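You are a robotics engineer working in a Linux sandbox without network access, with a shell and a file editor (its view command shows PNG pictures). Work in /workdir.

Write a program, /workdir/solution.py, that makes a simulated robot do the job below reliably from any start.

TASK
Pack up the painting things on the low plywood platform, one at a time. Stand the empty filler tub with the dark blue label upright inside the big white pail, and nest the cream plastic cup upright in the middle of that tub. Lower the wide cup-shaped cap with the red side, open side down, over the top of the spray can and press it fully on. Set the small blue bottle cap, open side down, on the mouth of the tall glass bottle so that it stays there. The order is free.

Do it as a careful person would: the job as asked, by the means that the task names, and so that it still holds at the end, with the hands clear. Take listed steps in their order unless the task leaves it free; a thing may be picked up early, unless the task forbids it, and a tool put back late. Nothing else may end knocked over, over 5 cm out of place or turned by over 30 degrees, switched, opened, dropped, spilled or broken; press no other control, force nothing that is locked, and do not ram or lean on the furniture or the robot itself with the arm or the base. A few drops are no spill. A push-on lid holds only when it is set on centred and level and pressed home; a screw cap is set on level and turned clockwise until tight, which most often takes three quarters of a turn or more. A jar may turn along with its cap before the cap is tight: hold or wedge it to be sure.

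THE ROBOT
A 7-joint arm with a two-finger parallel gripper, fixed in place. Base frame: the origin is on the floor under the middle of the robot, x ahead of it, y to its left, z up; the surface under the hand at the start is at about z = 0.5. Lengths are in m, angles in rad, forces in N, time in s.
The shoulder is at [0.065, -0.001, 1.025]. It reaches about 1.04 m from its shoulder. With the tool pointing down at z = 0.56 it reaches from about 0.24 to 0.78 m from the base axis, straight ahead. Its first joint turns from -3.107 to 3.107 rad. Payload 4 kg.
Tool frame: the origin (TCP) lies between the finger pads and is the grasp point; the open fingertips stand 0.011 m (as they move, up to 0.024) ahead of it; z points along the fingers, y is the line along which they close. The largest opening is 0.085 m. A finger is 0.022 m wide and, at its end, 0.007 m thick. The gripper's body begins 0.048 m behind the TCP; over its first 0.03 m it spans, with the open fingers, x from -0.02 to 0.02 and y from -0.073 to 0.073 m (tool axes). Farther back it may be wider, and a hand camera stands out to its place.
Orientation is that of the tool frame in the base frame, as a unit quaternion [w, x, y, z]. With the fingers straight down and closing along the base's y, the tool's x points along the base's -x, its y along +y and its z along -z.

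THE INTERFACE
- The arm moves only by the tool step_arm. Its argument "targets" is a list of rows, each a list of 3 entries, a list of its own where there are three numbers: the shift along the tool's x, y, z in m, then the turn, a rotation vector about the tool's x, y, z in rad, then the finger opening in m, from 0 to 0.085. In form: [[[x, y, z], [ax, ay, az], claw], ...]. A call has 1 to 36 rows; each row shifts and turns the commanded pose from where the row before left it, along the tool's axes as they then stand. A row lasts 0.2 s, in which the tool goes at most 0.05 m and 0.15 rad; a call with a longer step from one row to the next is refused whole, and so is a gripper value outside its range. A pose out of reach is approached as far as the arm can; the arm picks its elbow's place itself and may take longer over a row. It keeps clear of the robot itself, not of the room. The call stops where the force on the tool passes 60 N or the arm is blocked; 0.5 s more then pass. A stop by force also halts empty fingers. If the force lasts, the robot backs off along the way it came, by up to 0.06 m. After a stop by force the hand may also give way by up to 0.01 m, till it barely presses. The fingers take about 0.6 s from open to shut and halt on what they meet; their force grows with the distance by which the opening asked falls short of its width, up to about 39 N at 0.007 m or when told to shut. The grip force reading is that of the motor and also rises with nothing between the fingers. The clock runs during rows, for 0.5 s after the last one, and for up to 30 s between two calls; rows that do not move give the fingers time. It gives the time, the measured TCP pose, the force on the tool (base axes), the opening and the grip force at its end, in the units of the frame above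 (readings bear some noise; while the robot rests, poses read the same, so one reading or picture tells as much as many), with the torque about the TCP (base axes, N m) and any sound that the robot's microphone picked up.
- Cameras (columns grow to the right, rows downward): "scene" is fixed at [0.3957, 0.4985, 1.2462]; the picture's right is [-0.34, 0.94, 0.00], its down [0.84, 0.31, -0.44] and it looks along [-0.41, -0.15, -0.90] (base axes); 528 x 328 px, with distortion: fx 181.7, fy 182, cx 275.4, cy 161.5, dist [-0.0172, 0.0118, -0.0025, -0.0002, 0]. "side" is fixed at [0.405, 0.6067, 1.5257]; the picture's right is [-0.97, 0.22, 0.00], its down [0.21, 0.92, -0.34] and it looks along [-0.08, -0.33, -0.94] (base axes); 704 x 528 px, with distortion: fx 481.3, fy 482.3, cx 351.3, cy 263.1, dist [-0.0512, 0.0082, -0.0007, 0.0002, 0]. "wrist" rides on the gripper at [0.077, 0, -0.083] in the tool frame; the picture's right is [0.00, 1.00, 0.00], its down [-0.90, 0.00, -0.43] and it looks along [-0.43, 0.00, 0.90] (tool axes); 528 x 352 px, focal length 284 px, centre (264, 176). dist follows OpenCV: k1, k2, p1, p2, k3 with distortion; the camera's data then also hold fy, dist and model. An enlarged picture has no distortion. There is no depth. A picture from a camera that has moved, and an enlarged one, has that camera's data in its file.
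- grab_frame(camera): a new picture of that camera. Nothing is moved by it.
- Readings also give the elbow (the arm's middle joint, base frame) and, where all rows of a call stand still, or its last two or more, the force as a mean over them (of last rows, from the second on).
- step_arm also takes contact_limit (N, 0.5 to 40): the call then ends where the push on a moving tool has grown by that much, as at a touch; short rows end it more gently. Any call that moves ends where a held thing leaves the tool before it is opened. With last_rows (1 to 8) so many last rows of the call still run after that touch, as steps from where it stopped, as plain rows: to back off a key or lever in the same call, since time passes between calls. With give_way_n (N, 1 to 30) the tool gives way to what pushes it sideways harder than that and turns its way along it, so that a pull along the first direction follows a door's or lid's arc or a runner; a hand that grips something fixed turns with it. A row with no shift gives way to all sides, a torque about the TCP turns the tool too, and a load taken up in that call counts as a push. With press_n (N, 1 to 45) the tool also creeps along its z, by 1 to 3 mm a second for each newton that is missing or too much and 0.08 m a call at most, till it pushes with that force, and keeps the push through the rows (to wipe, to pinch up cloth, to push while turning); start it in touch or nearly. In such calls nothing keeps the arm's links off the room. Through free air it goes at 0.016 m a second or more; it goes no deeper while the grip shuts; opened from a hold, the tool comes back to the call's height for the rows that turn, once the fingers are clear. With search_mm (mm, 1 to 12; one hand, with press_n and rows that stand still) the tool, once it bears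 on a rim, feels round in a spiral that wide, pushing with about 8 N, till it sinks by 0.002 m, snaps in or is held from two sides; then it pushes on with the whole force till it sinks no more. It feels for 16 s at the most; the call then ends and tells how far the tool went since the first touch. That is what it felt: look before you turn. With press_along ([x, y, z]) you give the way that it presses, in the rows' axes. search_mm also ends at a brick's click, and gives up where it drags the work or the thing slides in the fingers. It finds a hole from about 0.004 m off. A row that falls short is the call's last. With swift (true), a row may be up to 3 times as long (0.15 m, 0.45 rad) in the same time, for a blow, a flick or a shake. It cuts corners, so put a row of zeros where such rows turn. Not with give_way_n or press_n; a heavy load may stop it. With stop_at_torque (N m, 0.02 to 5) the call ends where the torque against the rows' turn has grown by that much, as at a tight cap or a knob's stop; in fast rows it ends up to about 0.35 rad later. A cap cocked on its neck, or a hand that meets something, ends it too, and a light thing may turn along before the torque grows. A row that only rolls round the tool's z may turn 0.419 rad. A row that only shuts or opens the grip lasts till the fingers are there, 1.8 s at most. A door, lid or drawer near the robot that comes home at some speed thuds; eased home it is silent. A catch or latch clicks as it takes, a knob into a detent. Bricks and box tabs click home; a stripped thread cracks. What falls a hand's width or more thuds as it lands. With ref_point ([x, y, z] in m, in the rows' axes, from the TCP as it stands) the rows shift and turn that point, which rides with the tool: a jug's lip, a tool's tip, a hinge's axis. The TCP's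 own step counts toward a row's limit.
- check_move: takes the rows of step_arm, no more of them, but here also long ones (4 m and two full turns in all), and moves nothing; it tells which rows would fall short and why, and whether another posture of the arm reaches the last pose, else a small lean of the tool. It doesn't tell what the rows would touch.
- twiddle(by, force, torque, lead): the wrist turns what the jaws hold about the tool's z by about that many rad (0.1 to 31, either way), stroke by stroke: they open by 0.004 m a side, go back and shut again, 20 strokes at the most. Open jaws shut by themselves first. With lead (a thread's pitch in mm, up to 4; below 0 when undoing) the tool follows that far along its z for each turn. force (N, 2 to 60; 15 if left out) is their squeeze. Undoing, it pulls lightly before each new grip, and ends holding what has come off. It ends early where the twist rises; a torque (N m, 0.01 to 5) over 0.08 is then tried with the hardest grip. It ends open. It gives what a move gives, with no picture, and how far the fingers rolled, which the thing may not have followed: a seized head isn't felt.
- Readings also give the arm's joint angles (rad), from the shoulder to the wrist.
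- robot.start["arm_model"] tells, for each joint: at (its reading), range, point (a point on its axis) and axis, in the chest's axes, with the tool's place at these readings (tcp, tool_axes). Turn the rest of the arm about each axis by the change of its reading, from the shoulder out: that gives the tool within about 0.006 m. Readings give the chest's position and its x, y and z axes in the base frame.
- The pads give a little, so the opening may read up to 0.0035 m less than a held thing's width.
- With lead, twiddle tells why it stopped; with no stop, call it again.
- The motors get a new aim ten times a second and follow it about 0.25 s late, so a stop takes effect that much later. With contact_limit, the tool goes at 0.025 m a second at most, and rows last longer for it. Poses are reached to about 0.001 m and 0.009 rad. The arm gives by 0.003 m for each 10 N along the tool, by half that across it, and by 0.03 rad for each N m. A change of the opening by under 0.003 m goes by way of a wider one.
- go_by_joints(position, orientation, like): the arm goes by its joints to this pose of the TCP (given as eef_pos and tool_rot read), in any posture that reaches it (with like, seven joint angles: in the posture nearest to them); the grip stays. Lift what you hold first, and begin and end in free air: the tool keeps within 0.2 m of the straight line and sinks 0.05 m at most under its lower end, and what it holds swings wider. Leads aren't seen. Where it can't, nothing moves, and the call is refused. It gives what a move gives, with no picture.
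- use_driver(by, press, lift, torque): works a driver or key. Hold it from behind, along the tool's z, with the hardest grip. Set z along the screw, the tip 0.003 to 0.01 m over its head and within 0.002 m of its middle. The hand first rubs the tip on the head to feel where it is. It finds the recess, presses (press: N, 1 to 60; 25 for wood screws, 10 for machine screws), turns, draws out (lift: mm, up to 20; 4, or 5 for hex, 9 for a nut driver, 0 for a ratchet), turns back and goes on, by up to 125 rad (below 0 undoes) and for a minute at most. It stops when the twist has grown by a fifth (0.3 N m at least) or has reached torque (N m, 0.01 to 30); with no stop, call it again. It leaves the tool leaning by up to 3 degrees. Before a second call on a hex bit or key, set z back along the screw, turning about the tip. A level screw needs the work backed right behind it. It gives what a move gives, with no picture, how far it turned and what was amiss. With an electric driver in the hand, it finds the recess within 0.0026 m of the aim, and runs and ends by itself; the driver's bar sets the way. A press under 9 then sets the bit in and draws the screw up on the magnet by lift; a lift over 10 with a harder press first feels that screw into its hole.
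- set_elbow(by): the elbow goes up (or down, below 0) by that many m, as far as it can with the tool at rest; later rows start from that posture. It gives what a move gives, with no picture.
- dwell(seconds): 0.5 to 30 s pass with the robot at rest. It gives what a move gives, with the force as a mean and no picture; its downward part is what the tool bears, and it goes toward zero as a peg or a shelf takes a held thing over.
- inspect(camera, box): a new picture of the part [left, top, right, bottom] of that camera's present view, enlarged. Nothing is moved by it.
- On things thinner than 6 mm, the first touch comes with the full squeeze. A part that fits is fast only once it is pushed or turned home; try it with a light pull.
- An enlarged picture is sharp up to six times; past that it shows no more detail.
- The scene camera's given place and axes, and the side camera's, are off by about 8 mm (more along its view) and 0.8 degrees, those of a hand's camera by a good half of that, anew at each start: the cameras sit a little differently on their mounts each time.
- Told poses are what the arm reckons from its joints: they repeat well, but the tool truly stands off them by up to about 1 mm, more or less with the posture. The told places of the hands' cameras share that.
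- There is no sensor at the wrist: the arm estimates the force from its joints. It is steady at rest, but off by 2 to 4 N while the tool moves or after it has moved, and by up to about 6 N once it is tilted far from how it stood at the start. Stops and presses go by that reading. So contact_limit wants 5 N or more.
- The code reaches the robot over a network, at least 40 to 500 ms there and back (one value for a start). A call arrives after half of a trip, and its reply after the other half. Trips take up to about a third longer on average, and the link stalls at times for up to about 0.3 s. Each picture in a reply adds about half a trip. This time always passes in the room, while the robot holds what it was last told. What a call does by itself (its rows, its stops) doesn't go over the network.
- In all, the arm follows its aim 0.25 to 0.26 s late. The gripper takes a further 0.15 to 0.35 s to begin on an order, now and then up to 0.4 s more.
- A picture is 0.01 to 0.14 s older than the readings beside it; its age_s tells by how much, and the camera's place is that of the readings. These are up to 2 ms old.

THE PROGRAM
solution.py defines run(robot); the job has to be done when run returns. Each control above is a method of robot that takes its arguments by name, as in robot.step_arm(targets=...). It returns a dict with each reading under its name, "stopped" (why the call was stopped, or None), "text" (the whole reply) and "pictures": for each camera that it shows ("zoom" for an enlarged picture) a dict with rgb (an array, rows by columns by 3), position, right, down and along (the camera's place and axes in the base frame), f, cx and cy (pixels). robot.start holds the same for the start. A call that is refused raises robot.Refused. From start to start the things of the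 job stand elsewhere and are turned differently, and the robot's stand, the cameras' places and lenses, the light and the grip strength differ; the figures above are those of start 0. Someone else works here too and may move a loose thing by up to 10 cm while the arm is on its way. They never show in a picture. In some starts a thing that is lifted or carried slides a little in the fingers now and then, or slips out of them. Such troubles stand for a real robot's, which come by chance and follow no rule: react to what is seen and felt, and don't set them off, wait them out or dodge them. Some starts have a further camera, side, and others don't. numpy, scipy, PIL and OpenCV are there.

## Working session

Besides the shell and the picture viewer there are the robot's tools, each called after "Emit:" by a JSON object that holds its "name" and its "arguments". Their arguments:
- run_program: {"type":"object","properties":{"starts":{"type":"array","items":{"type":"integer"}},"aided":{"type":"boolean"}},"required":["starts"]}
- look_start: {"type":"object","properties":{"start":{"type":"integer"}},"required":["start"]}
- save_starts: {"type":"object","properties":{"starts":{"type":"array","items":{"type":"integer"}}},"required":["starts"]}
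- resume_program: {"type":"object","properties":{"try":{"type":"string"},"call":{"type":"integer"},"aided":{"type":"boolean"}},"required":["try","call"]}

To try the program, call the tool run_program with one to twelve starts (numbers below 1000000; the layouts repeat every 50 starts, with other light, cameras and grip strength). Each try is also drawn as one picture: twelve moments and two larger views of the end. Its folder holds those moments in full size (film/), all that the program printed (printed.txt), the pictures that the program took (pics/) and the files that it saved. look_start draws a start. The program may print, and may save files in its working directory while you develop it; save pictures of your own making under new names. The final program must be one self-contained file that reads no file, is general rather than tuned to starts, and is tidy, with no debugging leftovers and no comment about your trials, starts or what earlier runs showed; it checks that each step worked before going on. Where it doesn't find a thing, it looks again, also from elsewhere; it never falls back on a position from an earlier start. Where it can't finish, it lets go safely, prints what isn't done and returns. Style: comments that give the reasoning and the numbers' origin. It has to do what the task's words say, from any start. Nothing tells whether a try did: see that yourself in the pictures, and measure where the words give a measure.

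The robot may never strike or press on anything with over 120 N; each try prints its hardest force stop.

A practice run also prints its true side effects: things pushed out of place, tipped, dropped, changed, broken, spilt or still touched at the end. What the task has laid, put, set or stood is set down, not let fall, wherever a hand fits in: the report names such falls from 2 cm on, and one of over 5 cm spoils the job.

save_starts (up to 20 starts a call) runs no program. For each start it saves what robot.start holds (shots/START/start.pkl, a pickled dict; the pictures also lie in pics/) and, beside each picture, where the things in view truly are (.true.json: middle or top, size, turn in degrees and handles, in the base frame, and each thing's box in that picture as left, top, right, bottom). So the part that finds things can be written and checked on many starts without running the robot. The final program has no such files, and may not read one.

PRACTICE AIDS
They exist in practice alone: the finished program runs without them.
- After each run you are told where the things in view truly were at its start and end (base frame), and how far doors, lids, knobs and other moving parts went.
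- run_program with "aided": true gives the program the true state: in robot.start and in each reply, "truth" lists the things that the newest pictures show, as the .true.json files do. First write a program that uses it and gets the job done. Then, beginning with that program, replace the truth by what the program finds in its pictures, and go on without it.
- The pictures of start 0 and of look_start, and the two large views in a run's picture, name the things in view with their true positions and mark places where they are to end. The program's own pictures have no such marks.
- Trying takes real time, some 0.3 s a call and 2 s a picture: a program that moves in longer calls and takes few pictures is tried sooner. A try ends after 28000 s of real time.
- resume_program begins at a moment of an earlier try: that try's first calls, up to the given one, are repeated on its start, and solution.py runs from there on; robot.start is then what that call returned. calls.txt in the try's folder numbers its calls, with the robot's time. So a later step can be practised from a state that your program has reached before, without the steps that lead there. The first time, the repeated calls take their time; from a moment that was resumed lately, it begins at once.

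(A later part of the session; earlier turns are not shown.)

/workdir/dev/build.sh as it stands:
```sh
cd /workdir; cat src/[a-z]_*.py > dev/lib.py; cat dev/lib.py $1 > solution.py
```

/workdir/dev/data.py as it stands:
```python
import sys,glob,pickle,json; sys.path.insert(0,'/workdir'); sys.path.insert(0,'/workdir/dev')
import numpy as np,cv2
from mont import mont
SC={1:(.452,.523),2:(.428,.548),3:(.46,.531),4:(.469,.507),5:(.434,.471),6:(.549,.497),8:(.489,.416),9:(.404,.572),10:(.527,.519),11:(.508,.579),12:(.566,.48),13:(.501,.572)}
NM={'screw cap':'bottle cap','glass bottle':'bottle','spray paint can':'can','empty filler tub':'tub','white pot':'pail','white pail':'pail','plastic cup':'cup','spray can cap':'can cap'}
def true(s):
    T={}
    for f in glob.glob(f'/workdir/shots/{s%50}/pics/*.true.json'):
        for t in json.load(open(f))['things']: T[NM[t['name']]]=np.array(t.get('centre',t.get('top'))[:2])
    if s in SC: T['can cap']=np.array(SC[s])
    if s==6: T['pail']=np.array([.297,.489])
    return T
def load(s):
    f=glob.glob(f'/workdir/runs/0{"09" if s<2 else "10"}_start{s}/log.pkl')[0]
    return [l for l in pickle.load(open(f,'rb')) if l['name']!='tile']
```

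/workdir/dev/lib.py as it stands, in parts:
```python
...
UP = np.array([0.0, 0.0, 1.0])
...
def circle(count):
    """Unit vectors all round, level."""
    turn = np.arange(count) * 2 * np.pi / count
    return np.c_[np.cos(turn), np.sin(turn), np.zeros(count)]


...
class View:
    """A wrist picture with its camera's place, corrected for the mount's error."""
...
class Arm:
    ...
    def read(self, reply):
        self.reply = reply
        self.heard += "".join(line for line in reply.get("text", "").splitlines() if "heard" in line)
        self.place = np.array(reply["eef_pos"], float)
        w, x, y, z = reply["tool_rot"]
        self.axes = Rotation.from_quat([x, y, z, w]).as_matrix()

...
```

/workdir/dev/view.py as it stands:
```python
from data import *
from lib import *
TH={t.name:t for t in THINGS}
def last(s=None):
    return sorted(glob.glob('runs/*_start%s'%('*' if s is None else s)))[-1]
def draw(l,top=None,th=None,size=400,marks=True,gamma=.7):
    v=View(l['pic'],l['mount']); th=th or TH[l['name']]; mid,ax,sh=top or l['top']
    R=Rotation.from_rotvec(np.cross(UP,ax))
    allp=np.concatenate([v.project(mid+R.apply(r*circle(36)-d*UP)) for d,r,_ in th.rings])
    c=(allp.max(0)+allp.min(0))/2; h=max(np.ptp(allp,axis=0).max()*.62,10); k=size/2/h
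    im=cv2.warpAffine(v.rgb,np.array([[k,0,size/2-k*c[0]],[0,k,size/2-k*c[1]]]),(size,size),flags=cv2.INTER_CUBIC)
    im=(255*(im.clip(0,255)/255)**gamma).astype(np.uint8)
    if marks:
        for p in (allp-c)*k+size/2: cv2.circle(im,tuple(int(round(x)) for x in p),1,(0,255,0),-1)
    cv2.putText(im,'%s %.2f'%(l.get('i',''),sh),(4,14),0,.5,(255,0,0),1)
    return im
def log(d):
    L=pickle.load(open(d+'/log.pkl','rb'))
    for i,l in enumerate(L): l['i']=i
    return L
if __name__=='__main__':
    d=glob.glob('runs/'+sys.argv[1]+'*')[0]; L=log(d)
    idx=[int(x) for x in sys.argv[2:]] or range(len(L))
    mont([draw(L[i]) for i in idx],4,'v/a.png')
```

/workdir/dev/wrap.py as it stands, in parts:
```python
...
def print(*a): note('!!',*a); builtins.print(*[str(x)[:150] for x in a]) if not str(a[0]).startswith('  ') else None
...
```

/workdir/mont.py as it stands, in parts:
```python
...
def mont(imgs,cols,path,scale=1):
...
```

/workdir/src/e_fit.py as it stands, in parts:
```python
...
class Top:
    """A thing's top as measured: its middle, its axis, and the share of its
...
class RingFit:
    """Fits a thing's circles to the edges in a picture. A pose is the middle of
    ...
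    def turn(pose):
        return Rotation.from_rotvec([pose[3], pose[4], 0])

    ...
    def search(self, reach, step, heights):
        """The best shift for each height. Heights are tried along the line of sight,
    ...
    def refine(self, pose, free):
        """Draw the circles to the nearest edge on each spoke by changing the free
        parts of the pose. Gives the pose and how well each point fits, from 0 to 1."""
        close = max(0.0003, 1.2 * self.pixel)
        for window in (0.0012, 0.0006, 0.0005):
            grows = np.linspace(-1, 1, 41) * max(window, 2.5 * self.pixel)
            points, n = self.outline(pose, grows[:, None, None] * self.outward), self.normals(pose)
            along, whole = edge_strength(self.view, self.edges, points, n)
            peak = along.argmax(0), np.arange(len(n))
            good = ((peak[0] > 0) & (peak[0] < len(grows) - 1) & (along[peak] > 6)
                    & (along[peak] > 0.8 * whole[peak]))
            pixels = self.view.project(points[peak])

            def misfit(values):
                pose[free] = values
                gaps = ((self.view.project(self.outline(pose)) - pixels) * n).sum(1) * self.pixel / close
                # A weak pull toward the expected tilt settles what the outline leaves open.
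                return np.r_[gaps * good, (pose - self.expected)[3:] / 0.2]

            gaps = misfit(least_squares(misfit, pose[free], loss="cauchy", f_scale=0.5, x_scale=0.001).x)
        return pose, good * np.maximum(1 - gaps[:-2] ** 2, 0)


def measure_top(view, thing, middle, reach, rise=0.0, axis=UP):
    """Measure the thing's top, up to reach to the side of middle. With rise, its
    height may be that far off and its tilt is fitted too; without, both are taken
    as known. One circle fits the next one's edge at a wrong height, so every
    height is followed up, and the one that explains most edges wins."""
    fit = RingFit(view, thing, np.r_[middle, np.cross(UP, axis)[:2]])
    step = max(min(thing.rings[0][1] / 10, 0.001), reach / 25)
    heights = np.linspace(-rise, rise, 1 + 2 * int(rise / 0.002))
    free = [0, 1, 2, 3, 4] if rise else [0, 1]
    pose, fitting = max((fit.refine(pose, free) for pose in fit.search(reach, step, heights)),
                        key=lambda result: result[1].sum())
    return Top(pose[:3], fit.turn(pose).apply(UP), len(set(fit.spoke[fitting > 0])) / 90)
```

View /workdir/v/a.png

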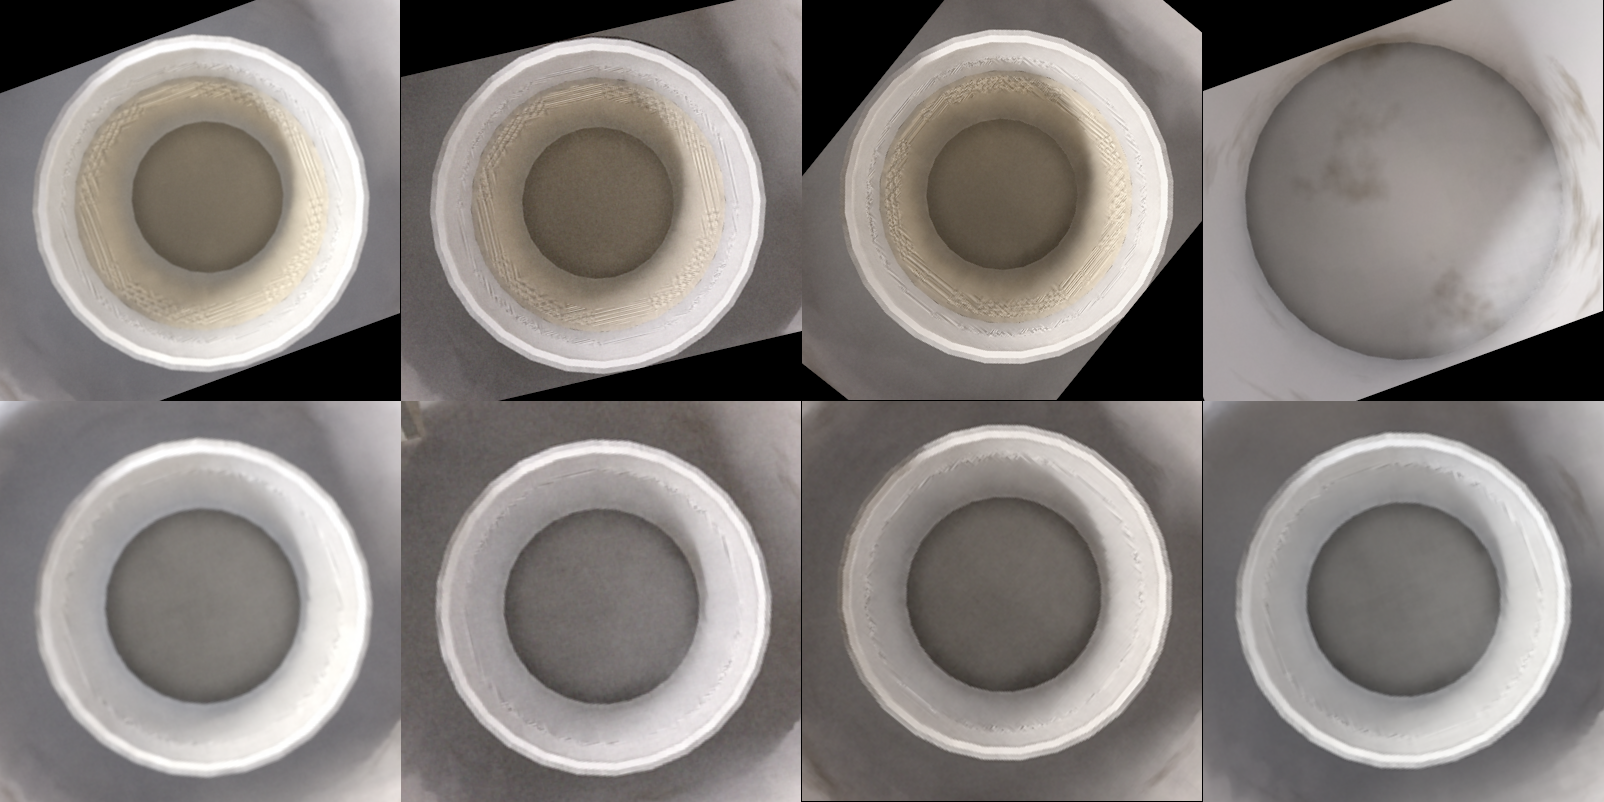

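```bash
cd /workdir; grep -n -B6 -A6 "not in the hand" runs/026_start7/trace.txt | cut -c1-170; echo; grep -n -B7 -A5 "call 175" runs/026_start1/trace.txt | cut -c1-170; echo; grep -h -A1 "> confirm \(bottle\|spray\)" runs/02[56]_*/trace.txt | grep '#' | cut -c1-130; python3 dev/view.py 026_start3 27 30 33 34
```

```text
17-  survey 1 []
18-> pick cup 0.298 0.15 0.0 call 59 t 145.7
19-  #10 cup d[-1.3 -0.3  0. ] tilt 0.0 sh 0.79 true err [-0.7  0.7  1.4] tilt 0 w 0.03 0.1
20-  #11 cup d[-1.6 -0.4  0. ] tilt 0.0 sh 0.50 true err [-2.3  0.3  1.4] tilt 0 w 0.03 0.1
21-  #12 cup* d[0.9 1.  0.8] tilt 0.6 sh 0.73 true err [-0.3  0.4  2.3] tilt 0 w 0.0473 0.1
22-  #13 cup* d[   9.8    0.4 -107. ] tilt 62.4 sh 0.31 true err [ 44.9  10.  -52.9] tilt 0 w 0.0473 0.2
23:!! cup: the cup is not in the hand as it should be
24-> set_aside call 72 t 179.1
25-  #14 cup* d[-2.3 -3.9  2.7] tilt 10.2 sh 0.18 true err [-70.2 -26.6  34.7] tilt 0 w 0.0473 0.0
26-> let_go call 77 t 192.2
27-> survey call 79 t 196.8
28-  survey 2 []
29-> pick cup 0.298 0.15 0.0 call 89 t 215.2

64-> seat cup call 165 t 372.1
65-  #33 tub d[0.8 3.7 0. ] tilt 0.0 sh 0.91 true err [-14.4 177.3  32.5] tilt 89 w 0.0467 0.0
66-  #34 cup* d[0.7 1.5 2. ] tilt 1.6 sh 0.72 true err [-0.3  0.5  1.7] tilt 1 w 0.0467 0.0
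67-  #35 cup* d[-0.4 -1.1 -1.8] tilt 1.5 sh 0.71 true err [-1.2 -2.6 -1.8] tilt 1 w 0.0467 0.0
68-  call 173 step_arm stopped: stopped in row 4: the force on the tool changed by as much a [] [0.2867, 0.5533, 0.6291] [-0.9, -0.1, 0.5] 0.0467 t 395.7
69-!! cup: the cup does not go down into the tub
70-> survey call 173 t 395.7
71:  call 175 step_arm stopped:  ['heard: thud'] [0.1411, 0.4396, 1.118] [0.6, 1.5, 0.3] 0.0853 t 401.2
72-  survey 4 ['cup MISSING']
73-  survey 5 ['cup MISSING']
74-> pick bottle cap 0.438 0.0 0.0 call 194 t 430.1
75-  #36 bottle cap d[-0.9 -0.6  0. ] tilt 0.0 sh 1.00 true err [-0.1  0.5  0. ] tilt 0 w 0.0464 0.0
76-  #37 bottle cap d[0.2 0.  0. ] tilt 0.0 sh 1.00 true err [0.1 0.5 0. ] tilt 0 w 0.0464 0.0

  #31 bottle cap* d[ 0.4  0.3 -1.8] tilt 1.5 sh 1.00 true err [-0.3  0.9 -2.1] tilt 0 w 0.0456 0.0
  #43 spray can's cap* d[ 0.7  0.1 -1.8] tilt 2.9 sh 1.00 true err [-1.1  0.2 -2.2] tilt 0 w 0.0848 0.2
  #29 bottle cap* d[ 0.1 -0.2 -1.4] tilt 0.1 sh 1.00 true err [-0.1  0.2 -1. ] tilt 0 w 0.046 0.1
  #40 spray can's cap* d[ 0.5  0.4 -1.9] tilt 0.5 sh 1.00 true err [-0.   0.5 -1.6] tilt 0 w 0.0853 0.0
  #33 bottle cap* d[ 0.3  0.  -1.6] tilt 0.7 sh 1.00 true err [ 0.4 -1.3 -1.3] tilt 1 w 0.0465 0.1
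  #63 spray can's cap* d[ 0.5  0.3 -2. ] tilt 1.6 sh 1.00 true err [-0.2 -0.7 -1.8] tilt 0 w 0.0852 0.0
  #29 bottle cap* d[ 0.1  0.3 -3. ] tilt 1.0 sh 1.00 true err [-0.2 -1.  -1.6] tilt 0 w 0.0465 0.0
  #41 spray can's cap* d[ 2.5 -8.5 -3.5] tilt 0.5 sh 1.00 true err [-0.7 -0.9 -2.3] tilt 0 w 0.0849 0.0
  #45 bottle cap* d[-0.   0.3 -0.6] tilt 0.3 sh 1.00 true err [-0.7  1.  -0.4] tilt 0 w 0.0464 0.0
  #56 spray can's cap* d[0.3 0.4 0.4] tilt 0.3 sh 0.94 true err [-0.6  0.2  0.4] tilt 0 w 0.0853 0.0
  #37 bottle cap* d[0.  0.5 0.5] tilt 1.1 sh 0.98 true err [-0.3 -1.5  0. ] tilt 1 w 0.0464 0.1
  #47 spray can's cap* d[-0.1  0.2  0.7] tilt 0.5 sh 0.96 true err [-0.1 -1.4  0.1] tilt 0 w 0.0848 0.2
  #34 bottle cap* d[-0.1  0.2 -0.3] tilt 1.1 sh 0.99 true err [0.8 0.3 0.6] tilt 1 w 0.0465 0.2
  #45 spray can's cap* d[ 4.3 -7.3  0.2] tilt 0.4 sh 0.99 true err [0.8 0.6 0.8] tilt 0 w 0.0851 0.1
  #42 bottle cap* d[ 0.1 -0.1 -0.9] tilt 0.0 sh 0.98 true err [ 0.4 -1.3 -0.6] tilt 0 w 0.0465 0.0
  #52 spray can's cap* d[0.4 0.5 0.1] tilt 0.3 sh 0.98 true err [ 0.2 -1.   0.2] tilt 0 w 0.0852 0.1
  #34 bottle cap* d[0.  0.1 0.1] tilt 0.4 sh 1.00 true err [1.2 0.9 0.6] tilt 0 w 0.0464 0.2
  #44 spray can's cap* d[-0.2  0.2  1.3] tilt 0.0 sh 1.00 true err [0.7 0.9 1.6] tilt 0 w 0.0852 0.1
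  #37 bottle cap* d[ 0.1  0.2 -0.1] tilt 0.1 sh 1.00 true err [-0.2  0.8 -0.3] tilt 0 w 0.0456 0.0
  #49 spray can's cap* d[-0.4 -0.2  0.4] tilt 0.2 sh 1.00 true err [-0.4  1.   0.1] tilt 0 w 0.0847 0.0
  #40 bottle cap* d[-0.3 -0.2 -1.4] tilt 0.6 sh 1.00 true err [-0.9  0.1 -0.2] tilt 1 w 0.046 0.1
  #51 spray can's cap* d[ 0.4  0.2 -0.5] tilt 0.1 sh 1.00 true err [-0.7  0.7  0.4] tilt 0 w 0.0853 0.1
  #33 bottle cap* d[ 0.1  0.  -1.5] tilt 0.8 sh 1.00 true err [ 0.9 -0.2 -0.7] tilt 1 w 0.0456 0.1
  #44 spray can's cap* d[ 0.6 -0.2 -0.4] tilt 0.2 sh 0.99 true err [ 1.3 -0.5  0.2] tilt 0 w 0.0853 0.1
```

View /workdir/v/a.png

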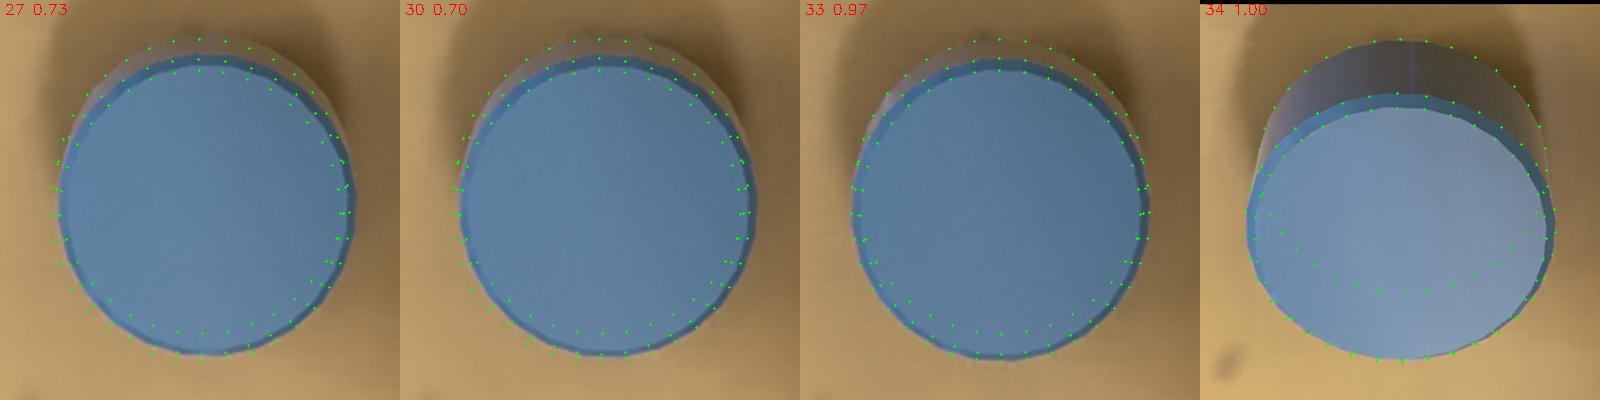

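```bash
cd /workdir; for r in 025_start8 026_start19 026_start4 026_start9 026_start12 026_start3; do echo == $r; grep -A18 "> seat spray" runs/$r/trace.txt | grep -E "push|over seat|stopped" | cut -c1-190; done; grep -n "the arm's give" runs/025_start8/solution.py runs/026_start19/solution.py; cat dev/t16.py
```

```text
== 025_start8
!!    push 3.8 [465.8 103.2 689.4] False
!!    push 7.5 [466.2 103.4 689.3] False
!!    push 11.7 [466.2 103.5 689.2] False
  call 245 step_arm stopped:  ['heard: snap'] [0.4661, 0.1038, 0.6886] [-4.5, -0.1, 14.0] 0.066 t 560.6
!!    push 14.8 [466.1 103.8 688.6] True
!!    cap over seat 0.2 [-2.8, 0.7, 4.6]
== 026_start19
  call 238 step_arm stopped: stopped in row 3: the force on the tool changed by as much a [] [0.4065, 0.246, 0.6893] [1.6, -2.5, 2.6] 0.0661 t 574.2
!!    push 1.5 [406.5 246.  689.3] False
!!    push 4.3 [406.7 246.2 689.1] False
!!    push 8.4 [406.6 246.3 689. ] False
  call 241 step_arm stopped:  ['heard: snap'] [0.4063, 0.2463, 0.688] [-0.6, -3.8, 13.1] 0.0661 t 579.5
!!    push 12.0 [406.3 246.3 688. ] True
!!    cap over seat 0.0 [-0.5, -2.4, -1.1]
== 026_start4
!!    push 0.9 [531.3 272.9 687.7] False
!!    push 4.0 [531.6 273.1 687.6] False
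!!    push 7.8 [531.8 273.4 687.6] False
  call 186 step_arm stopped:  ['heard: snap'] [0.5317, 0.2735, 0.6865] [-3.2, -1.9, 11.5] 0.0656 t 410.6
!!    push 9.2 [531.7 273.5 686.5] True
!!    cap over seat 0.2 [-1.0, -0.8, 3.1]
== 026_start9
!!    push 3.3 [461.5 343.5 688.3] False
!!    push 7.0 [461.7 343.6 688.2] False
!!    push 8.8 [461.8 343.8 688.1] False
  call 253 step_arm stopped:  ['heard: snap'] [0.4615, 0.3436, 0.6873] [-2.8, -1.3, 14.3] 0.0651 t 506.5
!!    push 13.8 [461.5 343.6 687.3] True
!!    cap over seat 0.2 [0.9, 1.4, 0.9]
== 026_start12
!!    push 3.3 [622.8 164.1 689. ] False
!!    push 6.4 [623.2 164.3 688.9] False
!!    push 9.0 [623.1 164.5 688.7] False
  call 203 step_arm stopped:  ['heard: snap'] [0.6235, 0.1647, 0.6878] [-2.9, -0.8, 13.1] 0.0649 t 436.3
!!    push 12.2 [623.5 164.7 687.8] True
!!    cap over seat 0.2 [0.3, 0.2, 2.3]
== 026_start3
  call 258 step_arm stopped: stopped in row 3: the force on the tool changed by as much a [] [0.4979, 0.2105, 0.689] [0.8, 1.6, 0.9] 0.0648 t 541.2
!!    push 0.7 [497.9 210.5 689. ] False
!!    push 4.0 [498.1 210.6 688.8] False
!!    push 8.1 [498.3 210.8 688.7] False
!!    push 11.5 [498.4 210.8 688.6] False
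  call 262 step_arm stopped:  ['heard: snap'] [0.4986, 0.2108, 0.6877] [-2.0, 1.8, 14.5] 0.0648 t 547.3
!!    push 14.3 [498.6 210.8 687.7] True
!!    cap over seat 0.3 [1.6, 2.3, 0.6]
runs/025_start8/solution.py:981:        arm.go(arm.place + 0.0003 * push * UP)      # the arm's give, so that it lets go calmly
runs/026_start19/solution.py:1000:        arm.go(arm.place + 0.0005 * push * UP)      # the arm's give, so that it lets go calmly
from view import *
import time
for d in sorted(glob.glob('runs/'+sys.argv[1]+'*')):
  L=log(d); print(d)
  for l in L:
    if len(sys.argv)>2 and sys.argv[2] not in l['name']: continue
    th=TH[l['name']]; t0=time.time()
    t=measure_top(View(l['pic'],l['mount']),th,*l['args'],**l['kw']); tr=l['truth']
    e=((t.middle-t.axis*th.height/2-tr['centre'])*1e3).round(1) if tr and 'centre' in tr else ''
    print(l['i'],l['name'],'*' if len(l['args'])>2 else '','vs old',((t.middle-l['top'][0])*1e3).round(1),'true',e,'tilt %.1f sh %.2f (%.2f)'%(np.degrees(t.tilt),t.share,l['top'][2]),'hold',((t.middle-l['place'])@l['axes']*1e3).round(1) if l['held'] else '','%.1fs'%(time.time()-t0))
```

```bash
cd /workdir; cp -r src dev/src_026; python3 - <<'E'
import re
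def sub(f,a,b):
    s=open(f).read(); assert s.count(a)==1,(f,a[:60],s.count(a)); open(f,'w').write(s.replace(a,b))
f='src/e_fit.py'
sub(f,'''        return pose, good * np.maximum(1 - gaps[:-2] ** 2, 0)
''','''        # With nothing to fit, the pose runs off, far beyond any search's range.
        strayed = np.any(abs(pose - self.expected) > [0.04, 0.04, 0.025, 0.5, 0.5])
        return pose, (good & ~strayed) * np.maximum(1 - gaps[:-2] ** 2, 0)
''')
s=open(f).read()
s=s[:s.index('def measure_top')]+'''def measure_top(view, thing, middle, reach, rise=0.0, axis=UP):
    """Measure the thing's top, up to reach to the side of middle. With rise, its
    height may be that far off and its tilt is fitted too; without, both are taken
    as known."""
    fit = RingFit(view, thing, np.r_[middle, np.cross(UP, axis)[:2]])
    free = [0, 1, 2, 3, 4] if rise else [0, 1]

    def best(starts):
        return max((fit.refine(start, free) for start in starts), key=lambda result: result[1].sum())

    # A rim's circles lie about 1 mm apart, so one also fits the next one's edge, at a
    # wrong height or shifted by that much. The start that explains most edges wins.
    step = max(min(thing.rings[0][1] / 10, 0.001), reach / 25)
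    pose, _ = best(fit.search(reach, step, np.linspace(-rise, rise, 1 + 2 * int(rise / 0.002))))
    pose, fitting = best(pose + np.r_[shift, 0, 0] for shift in (0 * UP, *0.001 * circle(6)))
    return Top(pose[:3], fit.turn(pose).apply(UP), len(set(fit.spoke[fitting > 0])) / 90)
'''
open(f,'w').write(s)
E
sh dev/build.sh dev/wrap.py; cat > dev/t25.py <<'E'
from view import *
import time,collections
from multiprocessing import Pool
def f(d):
    o=[]
    for l in log(d):
        th=TH[l['name']]; tr=l['truth']
        if not tr or 'centre' not in tr: continue
        t0=time.time(); t=measure_top(View(l['pic'],l['mount']),th,*l['args'],**l['kw'])
        m,ax,sh=l['top']
        o.append((d[5:],l['i'],l['name']+('*' if len(l['args'])>2 else '')+('H' if l['held']==l['name'] else ''),t.middle-t.axis*th.height/2-tr['centre'],m-ax*th.height/2-tr['centre'],t.share,sh,time.time()-t0,t.middle-m))
    return o
if __name__=='__main__':
    R=sum(Pool(4).map(f,sorted(sum([glob.glob('runs/'+a+'*') for a in sys.argv[1:]],[]))),[])
    for n in sorted({r[2] for r in R}):
        g=[r for r in R if r[2]==n and np.linalg.norm(r[4])<.015]; b=[r for r in R if r[2]==n and np.linalg.norm(r[4])>=.015]
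        print(n,len(g),'rms new',(np.sqrt(np.mean([r[3]**2 for r in g],0))*1e3).round(2),'old',(np.sqrt(np.mean([r[4]**2 for r in g],0))*1e3).round(2),'min share %.2f (%.2f)'%(min(r[5] for r in g),min(r[6] for r in g)),'changed',sum(np.linalg.norm(r[8])>.0005 for r in g),'bad',[round(r[5],2) for r in b],'t %.1f'%max(r[7] for r in g))
E
cd /workdir; nproc; OMP_NUM_THREADS=1 python3 dev/t25.py 026 025
```

```text
2
bottle cap 28 rms new [0.65 0.75 0.53] old [0.67 0.74 0.53] min share 0.97 (0.70) changed 2 bad [] t 0.6
bottle cap* 12 rms new [0.65 0.92 2.86] old [0.63 0.91 0.97] min share 0.98 (0.98) changed 4 bad [] t 2.3
bottle cap*H 65 rms new [0.59 0.83 0.47] old [0.62 0.86 0.55] min share 0.92 (0.92) changed 20 bad [] t 1.4
cup 49 rms new [0.76 0.99 0.83] old [0.85 1.26 0.83] min share 0.44 (0.43) changed 34 bad [0.07, 0.18, 0.2, 0.22, 0.14, 0.14, 0.08, 0.06] t 0.8
cup* 3 rms new [4.82 9.06 1.67] old [3.83 8.58 3.46] min share 0.57 (0.54) changed 3 bad [0.31, 0.0, 0.0, 0.39, 0.0, 0.0, 0.0] t 1.9
cup*H 85 rms new [1.68 1.87 1.87] old [1.52 1.88 2.13] min share 0.34 (0.36) changed 11 bad [0.3, 0.17] t 2.0
glass bottle 34 rms new [0.51 0.85 0.64] old [0.51 0.85 0.64] min share 0.96 (0.96) changed 0 bad [] t 0.5
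pail 12 rms new [0.49 0.95 0.58] old [0.49 0.95 0.58] min share 0.72 (0.72) changed 0 bad [] t 0.5
spray can 40 rms new [0.73 0.98 0.52] old [0.73 0.98 0.52] min share 0.72 (0.72) changed 0 bad [0.32] t 0.6
spray can's cap 30 rms new [0.59 0.86 0.52] old [0.62 0.84 0.52] min share 0.59 (0.43) changed 2 bad [] t 0.4
spray can's cap* 12 rms new [0.7  0.81 0.56] old [0.69 0.79 1.28] min share 0.94 (0.94) changed 4 bad [] t 1.6
spray can's cap*H 84 rms new [0.59 0.94 0.46] old [0.81 1.14 0.72] min share 0.93 (0.93) changed 38 bad [] t 1.3
tub 42 rms new [0.69 0.96 0.91] old [0.73 1.01 0.91] min share 0.52 (0.43) changed 2 bad [0.78, 0.9] t 0.7
tub* 12 rms new [7.82 2.28 1.84] old [7.9  2.21 1.86] min share 0.74 (0.81) changed 0 bad [] t 3.6
tub*H 59 rms new [1.28 1.05 0.9 ] old [1.31 1.01 0.93] min share 0.66 (0.64) changed 2 bad [] t 1.9
```

```bash
cd /workdir; cat > dev/t26.py <<'E'
from view import *
ims=[]
for d in sorted(glob.glob('runs/02[56]*')):
    for l in log(d):
        if l['name']=='bottle cap' and len(l['args'])>2 and not l['held']:
            th=TH[l['name']]; t=measure_top(View(l['pic'],l['mount']),th,*l['args'])
            e=(t.middle-l['top'][0])*1e3
            if np.linalg.norm(e)>.5: print(d,l['i'],e.round(1),round(np.degrees(t.tilt),1)); ims+=[draw(l),draw(l,(t.middle,t.axis,t.share))]
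mont(ims,4,'v/a.png')
E
python3 dev/t26.py
```

```text
runs/025_start1 31 [-0.   0.   0.7] 1.4
runs/025_start2 29 [-0.   0.   0.7] 0.2
runs/025_start3 33 [-0.1 -0.1  0.8] 3.2
runs/025_start8 29 [-0.1  0.  11.3] 4.1
```

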